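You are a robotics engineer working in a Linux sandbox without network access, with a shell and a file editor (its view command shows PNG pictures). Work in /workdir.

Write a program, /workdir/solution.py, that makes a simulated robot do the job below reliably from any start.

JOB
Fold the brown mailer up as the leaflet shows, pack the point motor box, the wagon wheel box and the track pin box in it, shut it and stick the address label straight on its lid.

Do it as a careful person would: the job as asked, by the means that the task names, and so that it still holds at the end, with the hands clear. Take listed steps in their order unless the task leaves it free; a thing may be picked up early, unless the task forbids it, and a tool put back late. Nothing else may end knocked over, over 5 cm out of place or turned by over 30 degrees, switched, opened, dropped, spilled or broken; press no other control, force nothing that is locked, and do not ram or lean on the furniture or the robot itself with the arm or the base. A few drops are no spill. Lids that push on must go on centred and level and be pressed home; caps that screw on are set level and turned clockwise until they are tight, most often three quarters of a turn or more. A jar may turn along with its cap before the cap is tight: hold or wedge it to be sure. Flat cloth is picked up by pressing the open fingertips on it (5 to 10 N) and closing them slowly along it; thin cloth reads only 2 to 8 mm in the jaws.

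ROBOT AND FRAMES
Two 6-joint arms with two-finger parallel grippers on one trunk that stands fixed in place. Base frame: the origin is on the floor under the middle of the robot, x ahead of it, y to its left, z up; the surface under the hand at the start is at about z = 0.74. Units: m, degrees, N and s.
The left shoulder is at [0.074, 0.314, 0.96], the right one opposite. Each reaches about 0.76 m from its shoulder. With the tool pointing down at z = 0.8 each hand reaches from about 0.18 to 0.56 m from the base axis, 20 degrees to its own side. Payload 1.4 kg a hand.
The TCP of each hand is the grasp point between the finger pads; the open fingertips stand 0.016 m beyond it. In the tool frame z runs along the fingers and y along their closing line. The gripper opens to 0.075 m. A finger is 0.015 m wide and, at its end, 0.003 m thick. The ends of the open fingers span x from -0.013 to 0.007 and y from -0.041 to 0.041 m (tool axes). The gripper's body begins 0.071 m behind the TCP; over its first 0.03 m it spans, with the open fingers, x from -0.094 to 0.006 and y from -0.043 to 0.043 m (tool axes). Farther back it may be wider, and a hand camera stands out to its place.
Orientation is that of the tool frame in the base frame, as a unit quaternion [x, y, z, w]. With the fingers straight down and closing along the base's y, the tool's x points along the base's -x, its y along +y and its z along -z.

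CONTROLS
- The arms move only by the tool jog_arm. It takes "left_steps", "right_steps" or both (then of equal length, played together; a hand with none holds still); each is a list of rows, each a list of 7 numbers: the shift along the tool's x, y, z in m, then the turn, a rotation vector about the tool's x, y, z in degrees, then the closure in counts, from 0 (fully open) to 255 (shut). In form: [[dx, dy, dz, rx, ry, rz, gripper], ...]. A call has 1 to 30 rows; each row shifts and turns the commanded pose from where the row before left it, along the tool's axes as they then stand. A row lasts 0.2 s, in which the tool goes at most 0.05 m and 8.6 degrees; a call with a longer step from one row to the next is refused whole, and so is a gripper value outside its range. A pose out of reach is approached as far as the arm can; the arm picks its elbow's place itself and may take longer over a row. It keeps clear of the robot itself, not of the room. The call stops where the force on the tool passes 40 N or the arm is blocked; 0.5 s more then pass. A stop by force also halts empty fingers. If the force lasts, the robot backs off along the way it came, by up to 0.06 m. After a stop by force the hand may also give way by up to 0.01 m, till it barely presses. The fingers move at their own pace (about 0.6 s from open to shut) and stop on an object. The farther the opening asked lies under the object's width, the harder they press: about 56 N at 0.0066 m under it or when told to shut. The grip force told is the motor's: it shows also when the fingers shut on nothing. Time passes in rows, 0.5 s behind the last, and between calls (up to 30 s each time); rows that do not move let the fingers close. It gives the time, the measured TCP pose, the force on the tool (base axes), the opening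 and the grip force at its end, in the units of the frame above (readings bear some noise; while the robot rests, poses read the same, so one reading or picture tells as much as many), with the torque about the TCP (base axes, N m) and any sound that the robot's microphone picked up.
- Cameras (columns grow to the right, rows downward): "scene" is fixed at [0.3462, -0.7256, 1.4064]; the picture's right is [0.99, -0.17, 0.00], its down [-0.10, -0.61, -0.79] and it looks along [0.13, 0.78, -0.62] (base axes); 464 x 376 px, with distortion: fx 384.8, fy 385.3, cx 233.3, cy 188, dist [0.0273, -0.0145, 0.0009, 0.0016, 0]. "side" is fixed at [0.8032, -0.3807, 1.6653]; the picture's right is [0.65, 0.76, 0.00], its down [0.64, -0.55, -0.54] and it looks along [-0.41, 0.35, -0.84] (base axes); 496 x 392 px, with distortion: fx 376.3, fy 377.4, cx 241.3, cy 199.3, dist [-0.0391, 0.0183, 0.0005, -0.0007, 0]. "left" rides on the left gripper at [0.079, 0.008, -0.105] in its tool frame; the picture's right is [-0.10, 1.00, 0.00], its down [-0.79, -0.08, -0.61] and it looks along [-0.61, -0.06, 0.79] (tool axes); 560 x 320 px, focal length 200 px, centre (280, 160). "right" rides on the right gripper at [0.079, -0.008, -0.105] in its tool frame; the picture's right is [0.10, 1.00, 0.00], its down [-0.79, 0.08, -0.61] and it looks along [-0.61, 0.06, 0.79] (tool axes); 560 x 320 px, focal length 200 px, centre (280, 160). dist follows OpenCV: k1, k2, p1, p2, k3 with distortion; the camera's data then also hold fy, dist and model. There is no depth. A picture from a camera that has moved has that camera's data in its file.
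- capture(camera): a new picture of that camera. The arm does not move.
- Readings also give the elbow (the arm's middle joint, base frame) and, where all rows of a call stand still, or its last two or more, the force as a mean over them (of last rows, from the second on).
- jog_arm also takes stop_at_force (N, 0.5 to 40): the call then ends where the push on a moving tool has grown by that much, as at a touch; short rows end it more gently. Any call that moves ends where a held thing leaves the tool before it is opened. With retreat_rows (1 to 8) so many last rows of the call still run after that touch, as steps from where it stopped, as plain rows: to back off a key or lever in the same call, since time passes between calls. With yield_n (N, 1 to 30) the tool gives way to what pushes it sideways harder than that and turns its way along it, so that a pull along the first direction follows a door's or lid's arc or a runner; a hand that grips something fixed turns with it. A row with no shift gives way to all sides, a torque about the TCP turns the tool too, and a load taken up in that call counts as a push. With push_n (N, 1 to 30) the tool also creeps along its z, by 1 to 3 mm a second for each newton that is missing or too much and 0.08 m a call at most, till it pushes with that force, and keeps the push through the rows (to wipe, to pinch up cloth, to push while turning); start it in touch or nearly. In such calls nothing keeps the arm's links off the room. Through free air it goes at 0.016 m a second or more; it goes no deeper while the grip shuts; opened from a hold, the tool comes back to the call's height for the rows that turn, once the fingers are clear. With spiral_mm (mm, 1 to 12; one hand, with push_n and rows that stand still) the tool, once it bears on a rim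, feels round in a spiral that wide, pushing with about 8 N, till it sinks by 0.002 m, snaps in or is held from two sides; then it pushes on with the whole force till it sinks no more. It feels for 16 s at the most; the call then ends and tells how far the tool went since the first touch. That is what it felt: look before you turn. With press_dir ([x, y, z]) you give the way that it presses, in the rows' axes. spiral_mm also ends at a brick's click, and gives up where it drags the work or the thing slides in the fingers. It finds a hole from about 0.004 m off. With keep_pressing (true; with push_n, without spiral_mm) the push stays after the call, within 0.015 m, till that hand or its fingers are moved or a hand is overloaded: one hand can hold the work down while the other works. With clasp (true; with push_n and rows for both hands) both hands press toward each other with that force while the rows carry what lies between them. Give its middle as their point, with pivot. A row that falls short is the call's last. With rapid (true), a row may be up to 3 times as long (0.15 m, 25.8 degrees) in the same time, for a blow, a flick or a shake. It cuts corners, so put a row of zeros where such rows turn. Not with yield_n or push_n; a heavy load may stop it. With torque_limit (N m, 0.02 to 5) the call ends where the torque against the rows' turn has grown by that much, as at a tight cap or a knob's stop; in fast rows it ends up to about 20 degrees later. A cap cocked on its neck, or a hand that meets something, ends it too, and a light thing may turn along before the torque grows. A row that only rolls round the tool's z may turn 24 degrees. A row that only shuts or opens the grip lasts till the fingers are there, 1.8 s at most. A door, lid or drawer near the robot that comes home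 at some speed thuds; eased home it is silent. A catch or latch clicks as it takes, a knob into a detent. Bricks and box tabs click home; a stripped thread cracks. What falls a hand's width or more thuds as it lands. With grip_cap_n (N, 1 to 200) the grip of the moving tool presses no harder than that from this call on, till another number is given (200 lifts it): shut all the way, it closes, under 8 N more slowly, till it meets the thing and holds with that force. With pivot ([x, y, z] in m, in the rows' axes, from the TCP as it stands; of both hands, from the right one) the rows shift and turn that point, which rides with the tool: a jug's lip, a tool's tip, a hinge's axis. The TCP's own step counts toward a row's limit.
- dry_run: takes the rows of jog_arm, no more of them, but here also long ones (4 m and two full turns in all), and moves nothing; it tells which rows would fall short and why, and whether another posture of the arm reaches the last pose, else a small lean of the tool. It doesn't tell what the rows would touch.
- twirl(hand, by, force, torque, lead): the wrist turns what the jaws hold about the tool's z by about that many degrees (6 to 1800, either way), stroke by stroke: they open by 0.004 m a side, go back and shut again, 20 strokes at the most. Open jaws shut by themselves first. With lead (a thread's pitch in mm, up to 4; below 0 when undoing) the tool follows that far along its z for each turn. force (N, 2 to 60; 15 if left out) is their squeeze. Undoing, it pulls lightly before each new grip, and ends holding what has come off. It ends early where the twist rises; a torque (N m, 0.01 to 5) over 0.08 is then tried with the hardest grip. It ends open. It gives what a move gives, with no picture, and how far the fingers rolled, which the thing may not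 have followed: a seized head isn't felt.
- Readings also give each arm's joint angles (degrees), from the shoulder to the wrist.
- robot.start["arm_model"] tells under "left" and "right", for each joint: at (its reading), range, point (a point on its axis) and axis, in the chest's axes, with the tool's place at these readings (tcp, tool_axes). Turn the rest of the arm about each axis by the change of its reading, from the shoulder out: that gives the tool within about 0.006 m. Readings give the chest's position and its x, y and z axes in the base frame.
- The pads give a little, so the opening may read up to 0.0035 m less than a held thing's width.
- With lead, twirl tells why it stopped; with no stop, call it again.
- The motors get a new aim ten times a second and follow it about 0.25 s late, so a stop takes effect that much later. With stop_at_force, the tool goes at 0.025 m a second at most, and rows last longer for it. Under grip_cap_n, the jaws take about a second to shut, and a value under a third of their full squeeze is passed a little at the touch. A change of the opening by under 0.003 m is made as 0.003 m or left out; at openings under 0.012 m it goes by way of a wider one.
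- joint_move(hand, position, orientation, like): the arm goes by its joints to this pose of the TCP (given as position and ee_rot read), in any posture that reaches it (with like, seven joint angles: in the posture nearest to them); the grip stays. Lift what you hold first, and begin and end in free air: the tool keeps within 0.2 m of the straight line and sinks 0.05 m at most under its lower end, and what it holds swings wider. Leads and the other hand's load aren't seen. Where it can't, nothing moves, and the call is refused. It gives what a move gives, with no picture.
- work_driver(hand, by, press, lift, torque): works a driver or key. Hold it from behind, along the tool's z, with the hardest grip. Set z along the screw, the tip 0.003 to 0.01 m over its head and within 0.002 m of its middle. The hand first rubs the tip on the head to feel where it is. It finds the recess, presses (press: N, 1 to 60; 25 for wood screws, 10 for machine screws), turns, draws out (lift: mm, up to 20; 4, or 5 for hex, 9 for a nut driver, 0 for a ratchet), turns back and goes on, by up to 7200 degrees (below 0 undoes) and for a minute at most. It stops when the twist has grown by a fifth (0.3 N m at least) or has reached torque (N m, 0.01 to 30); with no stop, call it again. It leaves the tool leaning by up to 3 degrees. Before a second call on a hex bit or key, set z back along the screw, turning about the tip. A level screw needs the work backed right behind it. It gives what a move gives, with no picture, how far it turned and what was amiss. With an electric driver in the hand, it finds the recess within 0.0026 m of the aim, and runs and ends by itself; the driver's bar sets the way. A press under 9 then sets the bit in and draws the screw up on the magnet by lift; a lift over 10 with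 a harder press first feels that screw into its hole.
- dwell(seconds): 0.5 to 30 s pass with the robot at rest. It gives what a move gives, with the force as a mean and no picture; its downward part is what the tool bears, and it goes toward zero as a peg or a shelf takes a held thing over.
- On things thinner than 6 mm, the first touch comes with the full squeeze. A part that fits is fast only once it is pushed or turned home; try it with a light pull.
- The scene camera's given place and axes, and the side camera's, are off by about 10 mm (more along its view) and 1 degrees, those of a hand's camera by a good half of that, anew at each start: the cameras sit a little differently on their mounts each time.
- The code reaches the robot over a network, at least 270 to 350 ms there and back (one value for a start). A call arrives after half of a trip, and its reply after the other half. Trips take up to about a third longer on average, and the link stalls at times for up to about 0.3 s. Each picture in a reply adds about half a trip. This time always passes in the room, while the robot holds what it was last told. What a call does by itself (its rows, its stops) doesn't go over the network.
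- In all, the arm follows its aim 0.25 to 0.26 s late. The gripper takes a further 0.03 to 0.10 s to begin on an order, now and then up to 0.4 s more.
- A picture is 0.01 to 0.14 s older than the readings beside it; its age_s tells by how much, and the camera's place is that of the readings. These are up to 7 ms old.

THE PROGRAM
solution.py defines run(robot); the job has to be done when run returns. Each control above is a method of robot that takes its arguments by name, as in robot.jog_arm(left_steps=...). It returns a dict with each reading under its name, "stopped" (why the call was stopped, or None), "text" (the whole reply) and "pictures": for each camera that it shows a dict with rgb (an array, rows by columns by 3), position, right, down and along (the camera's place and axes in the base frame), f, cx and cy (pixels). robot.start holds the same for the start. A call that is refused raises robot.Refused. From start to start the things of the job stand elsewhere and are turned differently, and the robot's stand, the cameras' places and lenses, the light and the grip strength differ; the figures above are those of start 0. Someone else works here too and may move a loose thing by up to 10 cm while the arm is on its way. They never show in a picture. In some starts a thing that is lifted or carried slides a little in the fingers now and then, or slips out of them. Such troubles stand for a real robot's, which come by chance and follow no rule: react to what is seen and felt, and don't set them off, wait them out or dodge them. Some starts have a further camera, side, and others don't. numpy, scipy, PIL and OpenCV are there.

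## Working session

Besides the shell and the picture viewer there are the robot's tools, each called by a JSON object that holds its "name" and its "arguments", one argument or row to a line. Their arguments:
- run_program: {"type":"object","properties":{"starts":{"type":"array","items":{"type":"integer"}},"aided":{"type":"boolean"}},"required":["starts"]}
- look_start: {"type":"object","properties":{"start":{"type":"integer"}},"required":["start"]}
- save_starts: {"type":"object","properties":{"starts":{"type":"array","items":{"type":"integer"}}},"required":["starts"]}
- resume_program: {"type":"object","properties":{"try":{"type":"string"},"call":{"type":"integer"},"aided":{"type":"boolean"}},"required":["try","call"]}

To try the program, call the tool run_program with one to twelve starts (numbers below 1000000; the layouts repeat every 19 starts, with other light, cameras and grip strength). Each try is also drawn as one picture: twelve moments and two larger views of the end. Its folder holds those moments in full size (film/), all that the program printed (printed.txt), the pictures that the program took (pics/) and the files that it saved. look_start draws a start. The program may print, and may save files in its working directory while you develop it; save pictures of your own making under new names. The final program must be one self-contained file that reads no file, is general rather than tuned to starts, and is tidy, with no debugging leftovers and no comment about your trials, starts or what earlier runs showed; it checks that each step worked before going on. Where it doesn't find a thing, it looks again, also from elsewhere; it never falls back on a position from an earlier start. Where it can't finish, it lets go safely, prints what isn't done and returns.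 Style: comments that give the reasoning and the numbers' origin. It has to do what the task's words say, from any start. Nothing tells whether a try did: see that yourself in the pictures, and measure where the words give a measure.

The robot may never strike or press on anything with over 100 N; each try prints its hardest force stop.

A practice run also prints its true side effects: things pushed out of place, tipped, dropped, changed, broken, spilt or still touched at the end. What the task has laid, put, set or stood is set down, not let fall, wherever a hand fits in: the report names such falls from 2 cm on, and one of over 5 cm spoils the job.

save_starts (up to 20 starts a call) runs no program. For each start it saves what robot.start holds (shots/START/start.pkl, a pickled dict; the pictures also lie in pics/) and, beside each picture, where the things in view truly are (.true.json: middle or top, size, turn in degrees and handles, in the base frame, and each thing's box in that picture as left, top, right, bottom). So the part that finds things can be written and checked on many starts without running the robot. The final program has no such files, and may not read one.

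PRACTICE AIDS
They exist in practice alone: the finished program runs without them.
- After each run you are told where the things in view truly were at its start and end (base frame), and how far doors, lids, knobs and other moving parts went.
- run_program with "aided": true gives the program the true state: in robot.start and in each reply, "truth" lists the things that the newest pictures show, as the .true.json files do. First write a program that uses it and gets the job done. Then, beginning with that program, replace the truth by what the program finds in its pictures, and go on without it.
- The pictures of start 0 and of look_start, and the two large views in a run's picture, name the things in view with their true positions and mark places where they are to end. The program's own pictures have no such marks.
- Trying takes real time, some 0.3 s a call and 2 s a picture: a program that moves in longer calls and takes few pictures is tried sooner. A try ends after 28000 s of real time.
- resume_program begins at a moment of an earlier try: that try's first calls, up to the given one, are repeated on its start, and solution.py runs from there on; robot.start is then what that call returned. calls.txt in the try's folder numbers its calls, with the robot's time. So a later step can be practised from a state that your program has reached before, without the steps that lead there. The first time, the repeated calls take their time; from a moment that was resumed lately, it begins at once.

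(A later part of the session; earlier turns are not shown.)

{"name": "run_program", "arguments": {
  "starts": [19,20,21,22,23,24,26,27,28,30,31,32],
  "aided": true
}}

```text
start 19: the program ran to its end; ended at 157 s after 396 calls; force stops 0; side effects: none; picture: runs/091_start19/film.png
truly, at the start (base frame, m): brown mailer middle [0.381, -0.015, 0.741], turned -90.0 degrees; point motor box middle [0.573, 0.392, 0.754], turned -5.0 degrees; brown mailer inside top [0.385, -0.015, 0.743], turned -90.0 degrees; wagon wheel box middle [0.565, 0.311, 0.754], turned -5.0 degrees; track pin box middle [0.557, 0.229, 0.754], turned -5.0 degrees; address label middle [0.507, -0.368, 0.815], turned -97.0 degrees; brown mailer front wall middle [0.288, -0.016, 0.741], turned to 0.0 degrees (shut 90.0, open 0.0); brown mailer right front ear middle [0.291, -0.131, 0.741], turned to -0.0 degrees (shut 90.0, open 0.0); brown mailer right outer wall middle [0.382, -0.145, 0.741], turned to -0.0 degrees (shut 90.0, open 0.0); brown mailer right wall top middle [0.383, -0.185, 0.741], turned to 0.0 degrees (shut 90.0, open 0.0); brown mailer left front ear middle [0.289, 0.099, 0.741], turned to -0.0 degrees (shut 90.0, open 0.0); brown mailer right inner wall middle [0.383, -0.225, 0.741], turned to 0.0 degrees (shut 90.0, open 0.0); brown mailer right back ear middle [0.474, -0.13, 0.741], turned to 0.0 degrees (shut 90.0, open 0.0); brown mailer back wall middle [0.474, -0.015, 0.741], turned to -0.0 degrees (shut 90.0, open 0.0); brown mailer left outer wall middle [0.38, 0.115, 0.741], turned to -0.0 degrees (shut 90.0, open 0.0); brown mailer left wall top middle [0.38, 0.154, 0.741], turned to 0.0 degrees (shut 90.0, open 0.0)
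truly, at the end (base frame, m): brown mailer middle [0.381, -0.015, 0.741], turned -90.0 degrees; point motor box middle [0.573, 0.392, 0.754], turned -5.0 degrees; brown mailer inside top [0.385, -0.015, 0.743], turned -90.0 degrees; wagon wheel box middle [0.565, 0.311, 0.754], turned -5.0 degrees; track pin box middle [0.557, 0.229, 0.754], turned -5.0 degrees; address label middle [0.507, -0.368, 0.815], turned -97.0 degrees; brown mailer left inner wall middle [0.379, 0.194, 0.741], turned to 0.0 degrees (shut 90.0, open 0.0); brown mailer left wall top middle [0.38, 0.154, 0.741], turned to 0.0 degrees (shut 90.0, open 0.0); order board middle [0.565, 0.313, 0.743], turned -5.0 degrees; brown mailer left outer wall middle [0.38, 0.115, 0.741], turned to -0.0 degrees (shut 90.0, open 0.0); brown mailer left front ear middle [0.289, 0.099, 0.741], turned to -0.0 degrees (shut 90.0, open 0.0); brown mailer left back ear middle [0.472, 0.1, 0.741], turned to 0.0 degrees (shut 90.0, open 0.0); brown mailer right inner wall middle [0.383, -0.225, 0.741], turned to 0.0 degrees (shut 90.0, open 0.0); label feeder middle [0.55, -0.373, 0.777], turned -97.0 degrees; brown mailer left lid wing middle [0.564, 0.095, 0.741], turned to 0.0 degrees (shut 90.0, open 0.0); brown mailer right wall top middle [0.383, -0.185, 0.741], turned to 0.0 degrees (shut 90.0, open 0.0)
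truly, parts that move: brown mailer front wall turns from 90 (shut) to 0 (open) degrees: 0 at the start, 0 to 0 on the way, 0 at the end; brown mailer right front ear turns from 90 (shut) to 0 (open) degrees: -0 at the start, -0 to -0 on the way, -0 at the end; brown mailer right outer wall turns from 90 (shut) to 0 (open) degrees: -0 at the start, -0 to -0 on the way, -0 at the end; brown mailer right wall top turns from 90 (shut) to 0 (open) degrees: 0 at the start, 0 to 0 on the way, 0 at the end; brown mailer left front ear turns from 90 (shut) to 0 (open) degrees: -0 at the start, -0 to -0 on the way, -0 at the end; brown mailer right inner wall turns from 90 (shut) to 0 (open) degrees: 0 at the start, 0 to 0 on the way, 0 at the end; brown mailer right back ear turns from 90 (shut) to 0 (open) degrees: 0 at the start, 0 to 0 on the way, 0 at the end; brown mailer back wall turns from 90 (shut) to 0 (open) degrees: -0 at the start, -0 to -0 on the way, -0 at the end

start 20: the program crashed; ended at 165 s after 109 calls; force stops 0; side effects: none; picture: runs/091_start20/film.png
truly, at the start (base frame, m): brown mailer middle [0.28, 0.033, 0.741], turned -68.0 degrees; point motor box middle [0.298, 0.508, 0.754], turned 14.0 degrees; brown mailer inside top [0.284, 0.034, 0.743], turned -68.0 degrees; wagon wheel box middle [0.318, 0.429, 0.754], turned 14.0 degrees; track pin box middle [0.338, 0.349, 0.754], turned 14.0 degrees; address label middle [0.411, -0.299, 0.815], turned -113.0 degrees; brown mailer front wall middle [0.194, -0.001, 0.741], turned to -0.0 degrees (shut 90.0, open 0.0); brown mailer back wall middle [0.367, 0.067, 0.741], turned to -0.0 degrees (shut 90.0, open 0.0); brown mailer right outer wall middle [0.328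, -0.088, 0.741], turned to -0.0 degrees (shut 90.0, open 0.0); brown mailer right front ear middle [0.237, -0.108, 0.741], turned to -0.0 degrees (shut 90.0, open 0.0); brown mailer left outer wall middle [0.232, 0.154, 0.741], turned to -0.0 degrees (shut 90.0, open 0.0); brown mailer left front ear middle [0.153, 0.106, 0.741], turned to -0.0 degrees (shut 90.0, open 0.0); brown mailer right back ear middle [0.408, -0.04, 0.741], turned to 0.0 degrees (shut 90.0, open 0.0); brown mailer right wall top middle [0.343, -0.125, 0.741], turned to 0.0 degrees (shut 90.0, open 0.0); brown mailer left back ear middle [0.323, 0.174, 0.741], turned to 0.0 degrees (shut 90.0, open 0.0); brown mailer left inner wall middle [0.203, 0.227, 0.741], turned to 0.0 degrees (shut 90.0, open 0.0)
truly, at the end (base frame, m): brown mailer middle [0.282, 0.033, 0.742], turned -68.0 degrees; point motor box middle [0.298, 0.508, 0.754], turned 14.0 degrees; brown mailer inside top [0.285, 0.035, 0.743], turned -68.0 degrees; wagon wheel box middle [0.318, 0.429, 0.754], turned 14.0 degrees; track pin box middle [0.338, 0.349, 0.754], turned 14.0 degrees; address label middle [0.411, -0.299, 0.815], turned -113.0 degrees; brown mailer lid middle [0.453, 0.102, 0.742], turned to 0.0 degrees (shut 90.0, open 0.0); brown mailer back wall middle [0.368, 0.068, 0.742], turned to -0.0 degrees (shut 90.0, open 0.0); brown mailer right lid wing middle [0.493, 0.0, 0.742], turned to 0.1 degrees (shut 90.0, open 0.0); brown mailer tuck flap middle [0.535, 0.134, 0.742], turned to 0.0 degrees (shut 90.0, open 0.0); brown mailer left lid wing middle [0.412, 0.203, 0.742], turned to 0.1 degrees (shut 90.0, open 0.0); brown mailer right back ear middle [0.409, -0.04, 0.742], turned to 0.0 degrees (shut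 90.0, open 0.0); brown mailer left back ear middle [0.324, 0.174, 0.742], turned to 0.0 degrees (shut 90.0, open 0.0); brown mailer right outer wall middle [0.33, -0.087, 0.742], turned to 0.0 degrees (shut 90.0, open 0.0); brown mailer left outer wall middle [0.234, 0.154, 0.742], turned to 0.0 degrees (shut 90.0, open 0.0); order board middle [0.318, 0.431, 0.743], turned 14.0 degrees
truly, parts that move: brown mailer front wall turns from 90 (shut) to 0 (open) degrees: -0 at the start, -0 to -0 on the way, -0 at the end; brown mailer back wall turns from 90 (shut) to 0 (open) degrees: -0 at the start, -0 to -0 on the way, -0 at the end; brown mailer right outer wall turns from 90 (shut) to 0 (open) degrees: -0 at the start, -0 to -0 on the way, 0 at the end; brown mailer right front ear turns from 90 (shut) to 0 (open) degrees: -0 at the start, -0 to -0 on the way, 0 at the end; brown mailer left outer wall turns from 90 (shut) to 0 (open) degrees: -0 at the start, -0 to -0 on the way, 0 at the end; brown mailer left front ear turns from 90 (shut) to 0 (open) degrees: -0 at the start, -0 to -0 on the way, -0 at the end; brown mailer right back ear turns from 90 (shut) to 0 (open) degrees: 0 at the start, 0 to 0 on the way, 0 at the end; brown mailer right wall top turns from 90 (shut) to 0 (open) degrees: 0 at the start, 0 to 0 on the way, -0 at the end
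Traceback (most recent call last):
  File "solution.py", line 11, in run
    def run(robot): pick(robot,[(None,body0)])
                    ~~~~^^^^^^^^^^^^^^^^^^^^^^
  File "/workdir/h.py", line 168, in pick
    ck,body=min(cases,key=lambda c:abs((pickle.load(open(c[0],'rb'))[1].rig.reply['t'] if c[0] else 0)-robot.start['t'])); runner(robot,body,ck)
                                                                                                                           ~~~~~~^^^^^^^^^^^^^^^
  File "/workdir/h.py", line 76, in runner
    finally: pickle.dump((B.n,job,B.T),open('ck_last.pkl','wb'))
             ~~~~~~~~~~~^^^^^^^^^^^^^^^^^^^^^^^^^^^^^^^^^^^^^^^^
AttributeError: Can't get local object 'label_test.<locals>.<lambda>'

start 21: the program crashed; ended at 163 s after 116 calls; force stops 0; side effects: none; picture: runs/091_start21/film.png
truly, at the start (base frame, m): brown mailer middle [0.381, -0.021, 0.741], turned -90.0 degrees; point motor box middle [0.488, 0.444, 0.754], turned -35.0 degrees; brown mailer inside top [0.385, -0.021, 0.743], turned -90.0 degrees; wagon wheel box middle [0.441, 0.376, 0.754], turned -35.0 degrees; track pin box middle [0.394, 0.309, 0.754], turned -35.0 degrees; address label middle [0.452, -0.401, 0.815], turned -81.0 degrees; label feeder middle [0.494, -0.394, 0.777], turned -81.0 degrees; brown mailer right inner wall middle [0.381, -0.231, 0.741], turned to 0.0 degrees (shut 90.0, open 0.0); brown mailer right wall top middle [0.381, -0.191, 0.741], turned to 0.0 degrees (shut 90.0, open 0.0); order board middle [0.442, 0.378, 0.743], turned -35.0 degrees; brown mailer right front ear middle [0.29, -0.137, 0.741], turned to -0.0 degrees (shut 90.0, open 0.0); brown mailer right outer wall middle [0.381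, -0.151, 0.741], turned to -0.0 degrees (shut 90.0, open 0.0); brown mailer right back ear middle [0.473, -0.137, 0.741], turned to 0.0 degrees (shut 90.0, open 0.0); brown mailer left inner wall middle [0.381, 0.188, 0.741], turned to 0.0 degrees (shut 90.0, open 0.0)
truly, at the end (base frame, m): brown mailer middle [0.381, -0.021, 0.741], turned -90.0 degrees; point motor box middle [0.488, 0.444, 0.754], turned -35.0 degrees; brown mailer inside top [0.385, -0.021, 0.743], turned -90.0 degrees; wagon wheel box middle [0.441, 0.376, 0.754], turned -35.0 degrees; track pin box middle [0.394, 0.309, 0.754], turned -35.0 degrees; address label middle [0.452, -0.401, 0.815], turned -81.0 degrees; brown mailer back wall middle [0.474, -0.021, 0.742], turned to 0.0 degrees (shut 90.0, open 0.0); brown mailer lid middle [0.566, -0.021, 0.742], turned to -0.0 degrees (shut 90.0, open 0.0); brown mailer left back ear middle [0.473, 0.094, 0.742], turned to 0.1 degrees (shut 90.0, open 0.0); brown mailer right back ear middle [0.473, -0.137, 0.742], turned to 0.1 degrees (shut 90.0, open 0.0); brown mailer left outer wall middle [0.381, 0.109, 0.742], turned to 0.0 degrees (shut 90.0, open 0.0); brown mailer right outer wall middle [0.381, -0.151, 0.742], turned to 0.0 degrees (shut 90.0, open 0.0); brown mailer left lid wing middle [0.565, 0.088, 0.742], turned to 0.1 degrees (shut 90.0, open 0.0); brown mailer right lid wing middle [0.565, -0.13, 0.742], turned to 0.1 degrees (shut 90.0, open 0.0); brown mailer front wall middle [0.288, -0.021, 0.742], turned to 0.0 degrees (shut 90.0, open 0.0); brown mailer left wall top middle [0.381, 0.148, 0.742], turned to -0.0 degrees (shut 90.0, open 0.0)
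truly, parts that move: brown mailer right inner wall turns from 90 (shut) to 0 (open) degrees: 0 at the start, 0 to 0 on the way, 0 at the end; brown mailer right wall top turns from 90 (shut) to 0 (open) degrees: 0 at the start, 0 to 0 on the way, -0 at the end; brown mailer right front ear turns from 90 (shut) to 0 (open) degrees: -0 at the start, -0 to -0 on the way, -0 at the end; brown mailer right outer wall turns from 90 (shut) to 0 (open) degrees: -0 at the start, -0 to -0 on the way, 0 at the end; brown mailer right back ear turns from 90 (shut) to 0 (open) degrees: 0 at the start, 0 to 0.1 on the way, 0.1 at the end; brown mailer left inner wall turns from 90 (shut) to 0 (open) degrees: 0 at the start, 0 to 0 on the way, 0 at the end; brown mailer left wall top turns from 90 (shut) to 0 (open) degrees: 0 at the start, 0 to 0 on the way, -0 at the end; brown mailer left front ear turns from 90 (shut) to 0 (open) degrees: -0 at the start, -0 to -0 on the way, -0 at the end
Traceback (most recent call last):
  File "solution.py", line 11, in run
    def run(robot): pick(robot,[(None,body0)])
                    ~~~~^^^^^^^^^^^^^^^^^^^^^^
  File "/workdir/h.py", line 168, in pick
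    ck,body=min(cases,key=lambda c:abs((pickle.load(open(c[0],'rb'))[1].rig.reply['t'] if c[0] else 0)-robot.start['t'])); runner(robot,body,ck)
                                                                                                                           ~~~~~~^^^^^^^^^^^^^^^
  File "/workdir/h.py", line 76, in runner
    finally: pickle.dump((B.n,job,B.T),open('ck_last.pkl','wb'))
             ~~~~~~~~~~~^^^^^^^^^^^^^^^^^^^^^^^^^^^^^^^^^^^^^^^^
AttributeError: Can't get local object 'label_test.<locals>.<lambda>'

start 22: the program crashed; ended at 213 s after 143 calls; force stops 0; side effects: none; picture: runs/091_start22/film.png
truly, at the start (base frame, m): brown mailer middle [0.43, -0.065, 0.741], turned -92.0 degrees; point motor box middle [0.617, 0.411, 0.754], turned 9.0 degrees; brown mailer inside top [0.434, -0.065, 0.743], turned -92.0 degrees; wagon wheel box middle [0.631, 0.33, 0.754], turned 9.0 degrees; track pin box middle [0.644, 0.249, 0.754], turned 9.0 degrees; address label middle [0.527, -0.446, 0.815], turned -95.0 degrees; brown mailer right front ear middle [0.333, -0.177, 0.741], turned to -0.0 degrees (shut 90.0, open 0.0); brown mailer front wall middle [0.337, -0.062, 0.741], turned to 0.0 degrees (shut 90.0, open 0.0); brown mailer right outer wall middle [0.424, -0.195, 0.741], turned to -0.0 degrees (shut 90.0, open 0.0); brown mailer right wall top middle [0.423, -0.235, 0.741], turned to 0.0 degrees (shut 90.0, open 0.0); brown mailer left front ear middle [0.343, 0.054, 0.741], turned to -0.0 degrees (shut 90.0, open 0.0); brown mailer right inner wall middle [0.421, -0.274, 0.741], turned to 0.0 degrees (shut 90.0, open 0.0); brown mailer right back ear middle [0.517, -0.184, 0.741], turned to 0.0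 degrees (shut 90.0, open 0.0); brown mailer back wall middle [0.523, -0.069, 0.741], turned to -0.0 degrees (shut 90.0, open 0.0); brown mailer left outer wall middle [0.435, 0.065, 0.741], turned to -0.0 degrees (shut 90.0, open 0.0); brown mailer left wall top middle [0.436, 0.105, 0.741], turned to 0.0 degrees (shut 90.0, open 0.0)
truly, at the end (base frame, m): brown mailer middle [0.43, -0.065, 0.741], turned -92.0 degrees; point motor box middle [0.617, 0.411, 0.754], turned 9.0 degrees; brown mailer inside top [0.434, -0.065, 0.743], turned -92.0 degrees; wagon wheel box middle [0.631, 0.33, 0.754], turned 9.0 degrees; track pin box middle [0.644, 0.249, 0.754], turned 9.0 degrees; address label middle [0.533, -0.446, 0.815], turned -97.0 degrees; brown mailer back wall middle [0.523, -0.069, 0.742], turned to 0.0 degrees (shut 90.0, open 0.0); brown mailer front wall middle [0.337, -0.062, 0.742], turned to 0.0 degrees (shut 90.0, open 0.0); brown mailer right back ear middle [0.517, -0.184, 0.742], turned to 0.0 degrees (shut 90.0, open 0.0); brown mailer right outer wall middle [0.424, -0.195, 0.742], turned to 0.0 degrees (shut 90.0, open 0.0); brown mailer left back ear middle [0.526, 0.046, 0.742], turned to 0.0 degrees (shut 90.0, open 0.0); brown mailer left outer wall middle [0.435, 0.065, 0.742], turned to 0.0 degrees (shut 90.0, open 0.0); brown mailer lid middle [0.614, -0.073, 0.742], turned to -0.0 degrees (shut 90.0, open 0.0); brown mailer right front ear middle [0.333, -0.177, 0.742], turned to 0.0 degrees (shut 90.0, open 0.0); brown mailer left front ear middle [0.343, 0.054, 0.742], turned to 0.0 degrees (shut 90.0, open 0.0); brown mailer right wall top middle [0.423, -0.235, 0.742], turned to -0.0 degrees (shut 90.0, open 0.0)
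truly, parts that move: brown mailer right front ear turns from 90 (shut) to 0 (open) degrees: -0 at the start, -0 to -0 on the way, 0 at the end; brown mailer front wall turns from 90 (shut) to 0 (open) degrees: 0 at the start, 0 to 0 on the way, 0 at the end; brown mailer right outer wall turns from 90 (shut) to 0 (open) degrees: -0 at the start, -0 to -0 on the way, 0 at the end; brown mailer right wall top turns from 90 (shut) to 0 (open) degrees: 0 at the start, 0 to 0 on the way, -0 at the end; brown mailer left front ear turns from 90 (shut) to 0 (open) degrees: -0 at the start, -0 to -0 on the way, 0 at the end; brown mailer right inner wall turns from 90 (shut) to 0 (open) degrees: 0 at the start, 0 to 0 on the way, -0 at the end; brown mailer right back ear turns from 90 (shut) to 0 (open) degrees: 0 at the start, 0 to 0 on the way, 0 at the end; brown mailer back wall turns from 90 (shut) to 0 (open) degrees: -0 at the start, -0 to -0 on the way, 0 at the end
Traceback (most recent call last):
  File "solution.py", line 11, in run
    def run(robot): pick(robot,[(None,body0)])
                    ~~~~^^^^^^^^^^^^^^^^^^^^^^
  File "/workdir/h.py", line 168, in pick
    ck,body=min(cases,key=lambda c:abs((pickle.load(open(c[0],'rb'))[1].rig.reply['t'] if c[0] else 0)-robot.start['t'])); runner(robot,body,ck)
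                                                                                                                           ~~~~~~^^^^^^^^^^^^^^^
  File "/workdir/h.py", line 76, in runner
    finally: pickle.dump((B.n,job,B.T),open('ck_last.pkl','wb'))
             ~~~~~~~~~~~^^^^^^^^^^^^^^^^^^^^^^^^^^^^^^^^^^^^^^^^
AttributeError: Can't get local object 'label_test.<locals>.<lambda>'

start 23: the program crashed; ended at 172 s after 117 calls; force stops 0; side effects: none; picture: runs/091_start23/film.png
truly, at the start (base frame, m): brown mailer middle [0.418, -0.017, 0.741], turned -97.0 degrees; point motor box middle [0.698, 0.307, 0.754], turned -145.0 degrees; brown mailer inside top [0.422, -0.017, 0.743], turned -97.0 degrees; wagon wheel box middle [0.651, 0.374, 0.754], turned -145.0 degrees; track pin box middle [0.604, 0.441, 0.754], turned -145.0 degrees; address label middle [0.53, -0.363, 0.815], turned -89.0 degrees; brown mailer left front ear middle [0.342, 0.109, 0.741], turned to -0.0 degrees (shut 90.0, open 0.0); brown mailer left inner wall middle [0.444, 0.19, 0.741], turned to 0.0 degrees (shut 90.0, open 0.0); brown mailer left wall top middle [0.439, 0.152, 0.741], turned to 0.0 degrees (shut 90.0, open 0.0); brown mailer left outer wall middle [0.434, 0.112, 0.741], turned to -0.0 degrees (shut 90.0, open 0.0); brown mailer front wall middle [0.326, -0.005, 0.741], turned to 0.0 degrees (shut 90.0, open 0.0); brown mailer left back ear middle [0.523, 0.086, 0.741], turned to 0.0 degrees (shut 90.0, open 0.0); brown mailer right inner wall middle [0.392, -0.224, 0.741], turned to 0.0 degrees (shut 90.0, open 0.0); brown mailer right wall top middle [0.397, -0.185, 0.741], turned to 0.0 degrees (shut 90.0, open 0.0); brown mailer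 back wall middle [0.51, -0.029, 0.741], turned to -0.0 degrees (shut 90.0, open 0.0); label feeder middle [0.573, -0.362, 0.777], turned -89.0 degrees
truly, at the end (base frame, m): brown mailer middle [0.417, -0.017, 0.741], turned -97.0 degrees; point motor box middle [0.698, 0.307, 0.754], turned -145.0 degrees; brown mailer inside top [0.421, -0.018, 0.743], turned -97.0 degrees; wagon wheel box middle [0.651, 0.374, 0.754], turned -145.0 degrees; track pin box middle [0.604, 0.441, 0.754], turned -145.0 degrees; address label middle [0.47, -0.022, 0.743], turned -89.0 degrees; brown mailer left inner wall middle [0.445, 0.19, 0.742], turned to -0.0 degrees (shut 90.0, open 0.0); brown mailer left wall top middle [0.44, 0.151, 0.742], turned to -0.0 degrees (shut 90.0, open 0.0); brown mailer left front ear middle [0.342, 0.109, 0.742], turned to -0.0 degrees (shut 90.0, open 0.0); brown mailer right inner wall middle [0.39, -0.225, 0.742], turned to -0.0 degrees (shut 90.0, open 0.0); brown mailer left outer wall middle [0.434, 0.112, 0.742], turned to 0.0 degrees (shut 90.0, open 0.0); label feeder middle [0.573, -0.362, 0.777], turned -89.0 degrees; brown mailer right wall top middle [0.395, -0.186, 0.742], turned to -0.0 degrees (shut 90.0, open 0.0); order board middle [0.652, 0.372, 0.743], turned -145.0 degrees; brown mailer right outer wall middle [0.401, -0.146, 0.742], turned to 0.0 degrees (shut 90.0, open 0.0); brown mailer left back ear middle [0.523, 0.085, 0.742], turned to 0.0 degrees (shut 90.0, open 0.0)
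truly, parts that move: brown mailer left front ear turns from 90 (shut) to 0 (open) degrees: -0 at the start, -0 to -0 on the way, -0 at the end; brown mailer left inner wall turns from 90 (shut) to 0 (open) degrees: 0 at the start, 0 to 0 on the way, -0 at the end; brown mailer left wall top turns from 90 (shut) to 0 (open) degrees: 0 at the start, 0 to 0 on the way, -0 at the end; brown mailer left outer wall turns from 90 (shut) to 0 (open) degrees: -0 at the start, -0 to -0 on the way, 0 at the end; brown mailer front wall turns from 90 (shut) to 0 (open) degrees: 0 at the start, 0 to 0 on the way, 0 at the end; brown mailer left back ear turns from 90 (shut) to 0 (open) degrees: 0 at the start, 0 to 0 on the way, 0 at the end; brown mailer right inner wall turns from 90 (shut) to 0 (open) degrees: 0 at the start, 0 to 0 on the way, -0 at the end; brown mailer right wall top turns from 90 (shut) to 0 (open) degrees: 0 at the start, 0 to 0 on the way, -0 at the end
Traceback (most recent call last):
  File "solution.py", line 11, in run
    def run(robot): pick(robot,[(None,body0)])
                    ~~~~^^^^^^^^^^^^^^^^^^^^^^
  File "/workdir/h.py", line 168, in pick
    ck,body=min(cases,key=lambda c:abs((pickle.load(open(c[0],'rb'))[1].rig.reply['t'] if c[0] else 0)-robot.start['t'])); runner(robot,body,ck)
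                                                                                                                           ~~~~~~^^^^^^^^^^^^^^^
  File "/workdir/h.py", line 76, in runner
    finally: pickle.dump((B.n,job,B.T),open('ck_last.pkl','wb'))
             ~~~~~~~~~~~^^^^^^^^^^^^^^^^^^^^^^^^^^^^^^^^^^^^^^^^
AttributeError: Can't get local object 'label_test.<locals>.<lambda>'

start 24: the program crashed; ended at 165 s after 105 calls; force stops 0; side effects: none; picture: runs/091_start24/film.png
truly, at the start (base frame, m): brown mailer middle [0.361, -0.071, 0.741], turned -117.0 degrees; point motor box middle [0.461, 0.304, 0.754], turned 51.0 degrees; brown mailer inside top [0.365, -0.072, 0.743], turned -117.0 degrees; wagon wheel box middle [0.525, 0.252, 0.754], turned 51.0 degrees; track pin box middle [0.588, 0.2, 0.754], turned 51.0 degrees; address label middle [0.44, -0.477, 0.815], turned -58.0 degrees; brown mailer right front ear middle [0.227, -0.132, 0.741], turned to -0.0 degrees (shut 90.0, open 0.0); brown mailer right outer wall middle [0.302, -0.186, 0.741], turned to -0.0 degrees (shut 90.0, open 0.0); brown mailer front wall middle [0.279, -0.029, 0.741], turned to 0.0 degrees (shut 90.0, open 0.0); brown mailer right wall top middle [0.284, -0.222, 0.741], turned to 0.0 degrees (shut 90.0, open 0.0); brown mailer right inner wall middle [0.266, -0.257, 0.741], turned to 0.0 degrees (shut 90.0, open 0.0); brown mailer right back ear middle [0.391, -0.215, 0.741], turned to 0.0 degrees (shut 90.0, open 0.0); brown mailer back wall middle [0.444, -0.113, 0.741], turned to -0.0 degrees (shut 90.0, open 0.0); brown mailer left front ear middle [0.332, 0.074, 0.741], turned to -0.0 degrees (shut 90.0, open 0.0); brown mailer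 left outer wall middle [0.42, 0.045, 0.741], turned to -0.0 degrees (shut 90.0, open 0.0); brown mailer right lid wing middle [0.476, -0.252, 0.741], turned to 0.0 degrees (shut 90.0, open 0.0)
truly, at the end (base frame, m): brown mailer middle [0.364, -0.068, 0.741], turned -118.0 degrees; point motor box middle [0.461, 0.304, 0.754], turned 51.0 degrees; brown mailer inside top [0.367, -0.07, 0.743], turned -118.0 degrees; wagon wheel box middle [0.525, 0.252, 0.754], turned 51.0 degrees; track pin box middle [0.588, 0.2, 0.754], turned 51.0 degrees; address label middle [0.47, -0.123, 0.743], turned -91.0 degrees; order board middle [0.523, 0.253, 0.743], turned 51.0 degrees; label feeder middle [0.477, -0.454, 0.777], turned -58.0 degrees; brown mailer left inner wall middle [0.461, 0.117, 0.742], turned to -0.0 degrees (shut 90.0, open 0.0); brown mailer left front ear middle [0.336, 0.077, 0.742], turned to 0.0 degrees (shut 90.0, open 0.0); brown mailer right inner wall middle [0.267, -0.253, 0.742], turned to -0.0 degrees (shut 90.0, open 0.0); brown mailer left wall top middle [0.443, 0.082, 0.742], turned to -0.0 degrees (shut 90.0, open 0.0); brown mailer right wall top middle [0.285, -0.218, 0.742], turned to -0.0 degrees (shut 90.0, open 0.0); brown mailer left outer wall middle [0.424, 0.047, 0.742], turned to 0.0 degrees (shut 90.0, open 0.0); brown mailer right outer wall middle [0.303, -0.183, 0.742], turned to 0.0 degrees (shut 90.0, open 0.0); brown mailer right back ear middle [0.391, -0.213, 0.742], turned to 0.1 degrees (shut 90.0, open 0.0)
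truly, parts that move: brown mailer right front ear turns from 90 (shut) to 0 (open) degrees: -0 at the start, -0 to -0 on the way, 0 at the end; brown mailer right outer wall turns from 90 (shut) to 0 (open) degrees: -0 at the start, -0 to -0 on the way, 0 at the end; brown mailer front wall turns from 90 (shut) to 0 (open) degrees: 0 at the start, 0 to 0 on the way, -0 at the end; brown mailer right wall top turns from 90 (shut) to 0 (open) degrees: 0 at the start, 0 to 0 on the way, -0 at the end; brown mailer right inner wall turns from 90 (shut) to 0 (open) degrees: 0 at the start, 0 to 0 on the way, -0 at the end; brown mailer right back ear turns from 90 (shut) to 0 (open) degrees: 0 at the start, 0 to 0.1 on the way, 0.1 at the end; brown mailer back wall turns from 90 (shut) to 0 (open) degrees: -0 at the start, -0.1 to -0 on the way, -0 at the end; brown mailer left front ear turns from 90 (shut) to 0 (open) degrees: -0 at the start, -0 to -0 on the way, 0 at the end
Traceback (most recent call last):
  File "solution.py", line 11, in run
    def run(robot): pick(robot,[(None,body0)])
                    ~~~~^^^^^^^^^^^^^^^^^^^^^^
  File "/workdir/h.py", line 168, in pick
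    ck,body=min(cases,key=lambda c:abs((pickle.load(open(c[0],'rb'))[1].rig.reply['t'] if c[0] else 0)-robot.start['t'])); runner(robot,body,ck)
                                                                                                                           ~~~~~~^^^^^^^^^^^^^^^
  File "/workdir/h.py", line 76, in runner
    finally: pickle.dump((B.n,job,B.T),open('ck_last.pkl','wb'))
             ~~~~~~~~~~~^^^^^^^^^^^^^^^^^^^^^^^^^^^^^^^^^^^^^^^^
AttributeError: Can't get local object 'label_test.<locals>.<lambda>'

start 26: the program crashed; ended at 155 s after 102 calls; force stops 0; side effects: none; picture: runs/091_start26/film.png
truly, at the start (base frame, m): brown mailer middle [0.294, 0.077, 0.741], turned -78.0 degrees; point motor box middle [0.357, 0.486, 0.754], turned 73.0 degrees; brown mailer inside top [0.298, 0.078, 0.743], turned -78.0 degrees; wagon wheel box middle [0.435, 0.462, 0.754], turned 73.0 degrees; track pin box middle [0.513, 0.438, 0.754], turned 73.0 degrees; address label middle [0.438, -0.267, 0.815], turned -120.0 degrees; brown mailer front wall middle [0.203, 0.058, 0.741], turned to 0.0 degrees (shut 90.0, open 0.0); brown mailer right front ear middle [0.228, -0.055, 0.741], turned to -0.0 degrees (shut 90.0, open 0.0); brown mailer right outer wall middle [0.321, -0.05, 0.741], turned to -0.0 degrees (shut 90.0, open 0.0); brown mailer right wall top middle [0.329, -0.089, 0.741], turned to 0.0 degrees (shut 90.0, open 0.0); brown mailer back wall middle [0.385, 0.097, 0.741], turned to -0.0 degrees (shut 90.0, open 0.0); brown mailer right back ear middle [0.407, -0.016, 0.741], turned to 0.0 degrees (shut 90.0, open 0.0); brown mailer left inner wall middle [0.25, 0.282, 0.741], turned to 0.0 degrees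 (shut 90.0, open 0.0); brown mailer left wall top middle [0.258, 0.243, 0.741], turned to 0.0 degrees (shut 90.0, open 0.0); brown mailer right inner wall middle [0.337, -0.127, 0.741], turned to 0.0 degrees (shut 90.0, open 0.0); brown mailer left back ear middle [0.359, 0.209, 0.741], turned to 0.0 degrees (shut 90.0, open 0.0)
truly, at the end (base frame, m): brown mailer middle [0.292, 0.078, 0.742], turned -78.0 degrees; point motor box middle [0.357, 0.486, 0.754], turned 73.0 degrees; brown mailer inside top [0.296, 0.079, 0.743], turned -78.0 degrees; wagon wheel box middle [0.435, 0.462, 0.754], turned 73.0 degrees; track pin box middle [0.513, 0.438, 0.754], turned 73.0 degrees; address label middle [0.468, 0.115, 0.743], turned -90.0 degrees; brown mailer left inner wall middle [0.248, 0.283, 0.742], turned to -0.0 degrees (shut 90.0, open 0.0); label feeder middle [0.475, -0.289, 0.777], turned -120.0 degrees; order board middle [0.433, 0.463, 0.743], turned 73.0 degrees; brown mailer left wall top middle [0.256, 0.244, 0.742], turned to -0.0 degrees (shut 90.0, open 0.0); brown mailer left back ear middle [0.357, 0.21, 0.742], turned to 0.0 degrees (shut 90.0, open 0.0); brown mailer left outer wall middle [0.265, 0.205, 0.742], turned to 0.0 degrees (shut 90.0, open 0.0); brown mailer left lid wing middle [0.449, 0.224, 0.742], turned to 0.1 degrees (shut 90.0, open 0.0); brown mailer right inner wall middle [0.336, -0.126, 0.742], turned to -0.0 degrees (shut 90.0, open 0.0); brown mailer left front ear middle [0.178, 0.172, 0.742], turned to 0.0 degrees (shut 90.0, open 0.0); brown mailer right wall top middle [0.328, -0.088, 0.742], turned to -0.0 degrees (shut 90.0, open 0.0)
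truly, parts that move: brown mailer front wall turns from 90 (shut) to 0 (open) degrees: 0 at the start, 0 to 0 on the way, 0 at the end; brown mailer right front ear turns from 90 (shut) to 0 (open) degrees: -0 at the start, -0 to -0 on the way, -0 at the end; brown mailer right outer wall turns from 90 (shut) to 0 (open) degrees: -0 at the start, -0 to -0 on the way, 0 at the end; brown mailer right wall top turns from 90 (shut) to 0 (open) degrees: 0 at the start, 0 to 0 on the way, -0 at the end; brown mailer back wall turns from 90 (shut) to 0 (open) degrees: -0 at the start, -0 to -0 on the way, -0 at the end; brown mailer right back ear turns from 90 (shut) to 0 (open) degrees: 0 at the start, 0 to 0 on the way, 0 at the end; brown mailer left inner wall turns from 90 (shut) to 0 (open) degrees: 0 at the start, 0 to 0 on the way, -0 at the end; brown mailer left wall top turns from 90 (shut) to 0 (open) degrees: 0 at the start, 0 to 0 on the way, -0 at the end
Traceback (most recent call last):
  File "solution.py", line 11, in run
    def run(robot): pick(robot,[(None,body0)])
                    ~~~~^^^^^^^^^^^^^^^^^^^^^^
  File "/workdir/h.py", line 168, in pick
    ck,body=min(cases,key=lambda c:abs((pickle.load(open(c[0],'rb'))[1].rig.reply['t'] if c[0] else 0)-robot.start['t'])); runner(robot,body,ck)
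                                                                                                                           ~~~~~~^^^^^^^^^^^^^^^
  File "/workdir/h.py", line 76, in runner
    finally: pickle.dump((B.n,job,B.T),open('ck_last.pkl','wb'))
             ~~~~~~~~~~~^^^^^^^^^^^^^^^^^^^^^^^^^^^^^^^^^^^^^^^^
AttributeError: Can't get local object 'label_test.<locals>.<lambda>'

start 27: the program crashed; ended at 179 s after 114 calls; force stops 0; side effects: none; picture: runs/091_start27/film.png
truly, at the start (base frame, m): brown mailer middle [0.436, 0.028, 0.741], turned -93.0 degrees; point motor box middle [0.53, 0.509, 0.754], turned -21.0 degrees; brown mailer inside top [0.44, 0.028, 0.743], turned -93.0 degrees; wagon wheel box middle [0.501, 0.432, 0.754], turned -21.0 degrees; track pin box middle [0.471, 0.355, 0.754], turned -21.0 degrees; address label middle [0.488, -0.339, 0.815], turned -86.0 degrees; label feeder middle [0.531, -0.336, 0.777], turned -86.0 degrees; brown mailer right inner wall middle [0.426, -0.18, 0.741], turned to 0.0 degrees (shut 90.0, open 0.0); brown mailer right wall top middle [0.428, -0.141, 0.741], turned to 0.0 degrees (shut 90.0, open 0.0); brown mailer right front ear middle [0.339, -0.082, 0.741], turned to -0.0 degrees (shut 90.0, open 0.0); brown mailer right outer wall middle [0.43, -0.101, 0.741], turned to -0.0 degrees (shut 90.0, open 0.0); order board middle [0.501, 0.434, 0.743], turned -21.0 degrees; brown mailer right back ear middle [0.522, -0.091, 0.741], turned to 0.0 degrees (shut 90.0, open 0.0)
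truly, at the end (base frame, m): brown mailer middle [0.436, 0.031, 0.741], turned -93.0 degrees; point motor box middle [0.53, 0.509, 0.754], turned -21.0 degrees; brown mailer inside top [0.44, 0.031, 0.743], turned -93.0 degrees; wagon wheel box middle [0.501, 0.432, 0.754], turned -21.0 degrees; track pin box middle [0.471, 0.355, 0.754], turned -21.0 degrees; address label middle [0.476, 0.032, 0.743], turned -89.0 degrees; order board middle [0.501, 0.434, 0.743], turned -21.0 degrees; label feeder middle [0.531, -0.336, 0.777], turned -86.0 degrees; brown mailer left inner wall middle [0.447, 0.24, 0.742], turned to -0.0 degrees (shut 90.0, open 0.0); brown mailer left wall top middle [0.445, 0.2, 0.742], turned to -0.0 degrees (shut 90.0, open 0.0); brown mailer right inner wall middle [0.425, -0.178, 0.742], turned to -0.0 degrees (shut 90.0, open 0.0); brown mailer left front ear middle [0.35, 0.151, 0.742], turned to -0.0 degrees (shut 90.0, open 0.0); brown mailer left outer wall middle [0.443, 0.161, 0.742], turned to 0.0 degrees (shut 90.0, open 0.0); brown mailer right wall top middle [0.427, -0.139, 0.742], turned to -0.0 degrees (shut 90.0, open 0.0)
truly, parts that move: brown mailer right inner wall turns from 90 (shut) to 0 (open) degrees: 0 at the start, 0 to 0 on the way, -0 at the end; brown mailer right wall top turns from 90 (shut) to 0 (open) degrees: 0 at the start, 0 to 0 on the way, -0 at the end; brown mailer right front ear turns from 90 (shut) to 0 (open) degrees: -0 at the start, -0 to -0 on the way, 0 at the end; brown mailer right outer wall turns from 90 (shut) to 0 (open) degrees: -0 at the start, -0 to -0 on the way, 0 at the end; brown mailer right back ear turns from 90 (shut) to 0 (open) degrees: 0 at the start, 0 to 0 on the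 way, 0 at the end; brown mailer left inner wall turns from 90 (shut) to 0 (open) degrees: 0 at the start, 0 to 0 on the way, -0 at the end; brown mailer left wall top turns from 90 (shut) to 0 (open) degrees: 0 at the start, 0 to 0 on the way, -0 at the end; brown mailer left front ear turns from 90 (shut) to 0 (open) degrees: -0 at the start, -0 to -0 on the way, -0 at the end
Traceback (most recent call last):
  File "solution.py", line 11, in run
    def run(robot): pick(robot,[(None,body0)])
                    ~~~~^^^^^^^^^^^^^^^^^^^^^^
  File "/workdir/h.py", line 168, in pick
    ck,body=min(cases,key=lambda c:abs((pickle.load(open(c[0],'rb'))[1].rig.reply['t'] if c[0] else 0)-robot.start['t'])); runner(robot,body,ck)
                                                                                                                           ~~~~~~^^^^^^^^^^^^^^^
  File "/workdir/h.py", line 76, in runner
    finally: pickle.dump((B.n,job,B.T),open('ck_last.pkl','wb'))
             ~~~~~~~~~~~^^^^^^^^^^^^^^^^^^^^^^^^^^^^^^^^^^^^^^^^
AttributeError: Can't get local object 'label_test.<locals>.<lambda>'

start 28: the program crashed; ended at 186 s after 115 calls; force stops 0; side effects: none; picture: runs/091_start28/film.png
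truly, at the start (base frame, m): brown mailer middle [0.331, -0.071, 0.741], turned -98.0 degrees; point motor box middle [0.609, 0.331, 0.754], turned -46.0 degrees; brown mailer inside top [0.335, -0.072, 0.743], turned -98.0 degrees; wagon wheel box middle [0.55, 0.273, 0.754], turned -46.0 degrees; track pin box middle [0.492, 0.216, 0.754], turned -46.0 degrees; address label middle [0.418, -0.453, 0.815], turned -86.0 degrees; brown mailer right outer wall middle [0.314, -0.2, 0.741], turned to -0.0 degrees (shut 90.0, open 0.0); brown mailer right front ear middle [0.225, -0.173, 0.741], turned to -0.0 degrees (shut 90.0, open 0.0); brown mailer front wall middle [0.239, -0.059, 0.741], turned to 0.0 degrees (shut 90.0, open 0.0); brown mailer right wall top middle [0.309, -0.24, 0.741], turned to 0.0 degrees (shut 90.0, open 0.0); brown mailer right back ear middle [0.407, -0.198, 0.741], turned to 0.0 degrees (shut 90.0, open 0.0); brown mailer back wall middle [0.424, -0.084, 0.741], turned to -0.0 degrees (shut 90.0, open 0.0); brown mailer right inner wall middle [0.304, -0.279, 0.741], turned to 0.0 degrees (shut 90.0, open 0.0); brown mailer left front ear middle [0.256, 0.055, 0.741], turned to -0.0 degrees (shut 90.0, open 0.0); brown mailer left outer wall middle [0.348, 0.058, 0.741], turned to -0.0 degrees (shut 90.0, open 0.0); brown mailer right lid wing middle [0.499, -0.204, 0.741], turned to 0.0 degrees (shut 90.0, open 0.0)
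truly, at the end (base frame, m): brown mailer middle [0.334, -0.068, 0.742], turned -98.0 degrees; point motor box middle [0.609, 0.331, 0.754], turned -46.0 degrees; brown mailer inside top [0.338, -0.068, 0.743], turned -98.0 degrees; wagon wheel box middle [0.55, 0.273, 0.754], turned -46.0 degrees; track pin box middle [0.492, 0.216, 0.754], turned -46.0 degrees; address label middle [0.47, -0.09, 0.743], turned -93.0 degrees; brown mailer left inner wall middle [0.364, 0.139, 0.742], turned to -0.0 degrees (shut 90.0, open 0.0); order board middle [0.552, 0.275, 0.743], turned -46.0 degrees; label feeder middle [0.461, -0.45, 0.777], turned -86.0 degrees; brown mailer left wall top middle [0.358, 0.1, 0.742], turned to -0.0 degrees (shut 90.0, open 0.0); brown mailer right inner wall middle [0.304, -0.275, 0.742], turned to -0.0 degrees (shut 90.0, open 0.0); brown mailer left outer wall middle [0.352, 0.061, 0.742], turned to 0.0 degrees (shut 90.0, open 0.0); brown mailer left front ear middle [0.26, 0.059, 0.742], turned to 0.0 degrees (shut 90.0, open 0.0); brown mailer right wall top middle [0.31, -0.236, 0.742], turned to -0.0 degrees (shut 90.0, open 0.0); brown mailer left back ear middle [0.441, 0.033, 0.742], turned to 0.0 degrees (shut 90.0, open 0.0); brown mailer right outer wall middle [0.315, -0.196, 0.742], turned to 0.0 degrees (shut 90.0, open 0.0)
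truly, parts that move: brown mailer right outer wall turns from 90 (shut) to 0 (open) degrees: -0 at the start, -0 to -0 on the way, 0 at the end; brown mailer right front ear turns from 90 (shut) to 0 (open) degrees: -0 at the start, -0 to -0 on the way, 0 at the end; brown mailer front wall turns from 90 (shut) to 0 (open) degrees: 0 at the start, 0 to 0 on the way, 0 at the end; brown mailer right wall top turns from 90 (shut) to 0 (open) degrees: 0 at the start, 0 to 0 on the way, -0 at the end; brown mailer right back ear turns from 90 (shut) to 0 (open) degrees: 0 at the start, 0 to 0.1 on the way, 0.1 at the end; brown mailer back wall turns from 90 (shut) to 0 (open) degrees: -0 at the start, -0 to -0 on the way, -0 at the end; brown mailer right inner wall turns from 90 (shut) to 0 (open) degrees: 0 at the start, 0 to 0 on the way, -0 at the end; brown mailer left front ear turns from 90 (shut) to 0 (open) degrees: -0 at the start, -0 to -0 on the way, 0 at the end
Traceback (most recent call last):
  File "solution.py", line 11, in run
    def run(robot): pick(robot,[(None,body0)])
                    ~~~~^^^^^^^^^^^^^^^^^^^^^^
  File "/workdir/h.py", line 168, in pick
    ck,body=min(cases,key=lambda c:abs((pickle.load(open(c[0],'rb'))[1].rig.reply['t'] if c[0] else 0)-robot.start['t'])); runner(robot,body,ck)
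                                                                                                                           ~~~~~~^^^^^^^^^^^^^^^
  File "/workdir/h.py", line 76, in runner
    finally: pickle.dump((B.n,job,B.T),open('ck_last.pkl','wb'))
             ~~~~~~~~~~~^^^^^^^^^^^^^^^^^^^^^^^^^^^^^^^^^^^^^^^^
AttributeError: Can't get local object 'label_test.<locals>.<lambda>'

start 30: the program crashed; ended at 178 s after 123 calls; force stops 1, the hardest at 57 N; side effects: none; picture: runs/091_start30/film.png
truly, at the start (base frame, m): brown mailer middle [0.279, -0.02, 0.741], turned -74.0 degrees; point motor box middle [0.524, 0.347, 0.754], turned -83.0 degrees; brown mailer inside top [0.282, -0.019, 0.743], turned -74.0 degrees; wagon wheel box middle [0.443, 0.337, 0.754], turned -83.0 degrees; track pin box middle [0.361, 0.328, 0.754], turned -83.0 degrees; address label middle [0.382, -0.382, 0.815], turned -94.0 degrees; brown mailer right outer wall middle [0.314, -0.145, 0.741], turned to -0.0 degrees (shut 90.0, open 0.0); brown mailer right back ear middle [0.398, -0.106, 0.741], turned to 0.0 degrees (shut 90.0, open 0.0); brown mailer right wall top middle [0.325, -0.184, 0.741], turned to 0.0 degrees (shut 90.0, open 0.0); brown mailer back wall middle [0.368, 0.005, 0.741], turned to -0.0 degrees (shut 90.0, open 0.0); brown mailer right front ear middle [0.222, -0.156, 0.741], turned to -0.0 degrees (shut 90.0, open 0.0); brown mailer right inner wall middle [0.336, -0.221, 0.741], turned to 0.0 degrees (shut 90.0, open 0.0); brown mailer front wall middle [0.189, -0.046, 0.741], turned to 0.0 degrees (shut 90.0, open 0.0); brown mailer right lid wing middle [0.485, -0.075, 0.741], turned to 0.0 degrees (shut 90.0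, open 0.0); brown mailer lid middle [0.456, 0.03, 0.741], turned to -0.0 degrees (shut 90.0, open 0.0); brown mailer left back ear middle [0.335, 0.116, 0.741], turned to 0.0 degrees (shut 90.0, open 0.0)
truly, at the end (base frame, m): brown mailer middle [0.278, -0.021, 0.742], turned -74.0 degrees; point motor box middle [0.524, 0.347, 0.754], turned -83.0 degrees; brown mailer inside top [0.282, -0.019, 0.743], turned -74.0 degrees; wagon wheel box middle [0.443, 0.337, 0.754], turned -83.0 degrees; track pin box middle [0.361, 0.328, 0.754], turned -83.0 degrees; address label middle [0.495, 0.01, 0.743], turned -180.0 degrees; brown mailer lid middle [0.456, 0.03, 0.741], turned to -0.0 degrees (shut 90.0, open 0.0); brown mailer back wall middle [0.368, 0.005, 0.742], turned to -0.0 degrees (shut 90.0, open 0.0); brown mailer tuck flap middle [0.54, 0.054, 0.742], turned to 0.1 degrees (shut 90.0, open 0.0); brown mailer left lid wing middle [0.425, 0.135, 0.742], turned to 0.1 degrees (shut 90.0, open 0.0); brown mailer right lid wing middle [0.485, -0.075, 0.742], turned to 0.1 degrees (shut 90.0, open 0.0); brown mailer left back ear middle [0.335, 0.115, 0.742], turned to 0.0 degrees (shut 90.0, open 0.0); brown mailer right back ear middle [0.398, -0.106, 0.742], turned to 0.1 degrees (shut 90.0, open 0.0); brown mailer left outer wall middle [0.243, 0.104, 0.742], turned to 0.0 degrees (shut 90.0, open 0.0); brown mailer right outer wall middle [0.314, -0.146, 0.742], turned to 0.0 degrees (shut 90.0, open 0.0); brown mailer left wall top middle [0.232, 0.143, 0.742], turned to -0.0 degrees (shut 90.0, open 0.0)
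truly, parts that move: brown mailer right outer wall turns from 90 (shut) to 0 (open) degrees: -0 at the start, -0 to -0 on the way, 0 at the end; brown mailer right back ear turns from 90 (shut) to 0 (open) degrees: 0 at the start, 0 to 0.1 on the way, 0.1 at the end; brown mailer right wall top turns from 90 (shut) to 0 (open) degrees: 0 at the start, 0 to 0 on the way, -0 at the end; brown mailer back wall turns from 90 (shut) to 0 (open) degrees: -0 at the start, -0 to -0 on the way, -0 at the end; brown mailer right front ear turns from 90 (shut) to 0 (open) degrees: -0 at the start, -0 to -0 on the way, -0 at the end; brown mailer right inner wall turns from 90 (shut) to 0 (open) degrees: 0 at the start, 0 to 0 on the way, 0 at the end; brown mailer front wall turns from 90 (shut) to 0 (open) degrees: 0 at the start, 0 to 0 on the way, 0 at the end; brown mailer right lid wing turns from 90 (shut) to 0 (open) degrees: 0 at the start, 0 to 0.1 on the way, 0.1 at the end
Traceback (most recent call last):
  File "solution.py", line 11, in run
    def run(robot): pick(robot,[(None,body0)])
                    ~~~~^^^^^^^^^^^^^^^^^^^^^^
  File "/workdir/h.py", line 168, in pick
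    ck,body=min(cases,key=lambda c:abs((pickle.load(open(c[0],'rb'))[1].rig.reply['t'] if c[0] else 0)-robot.start['t'])); runner(robot,body,ck)
                                                                                                                           ~~~~~~^^^^^^^^^^^^^^^
  File "/workdir/h.py", line 76, in runner
    finally: pickle.dump((B.n,job,B.T),open('ck_last.pkl','wb'))
             ~~~~~~~~~~~^^^^^^^^^^^^^^^^^^^^^^^^^^^^^^^^^^^^^^^^
AttributeError: Can't get local object 'label_test.<locals>.<lambda>'

start 31: the program crashed; ended at 166 s after 120 calls; force stops 0; side effects: parcel label is still touched; picture: runs/091_start31/film.png
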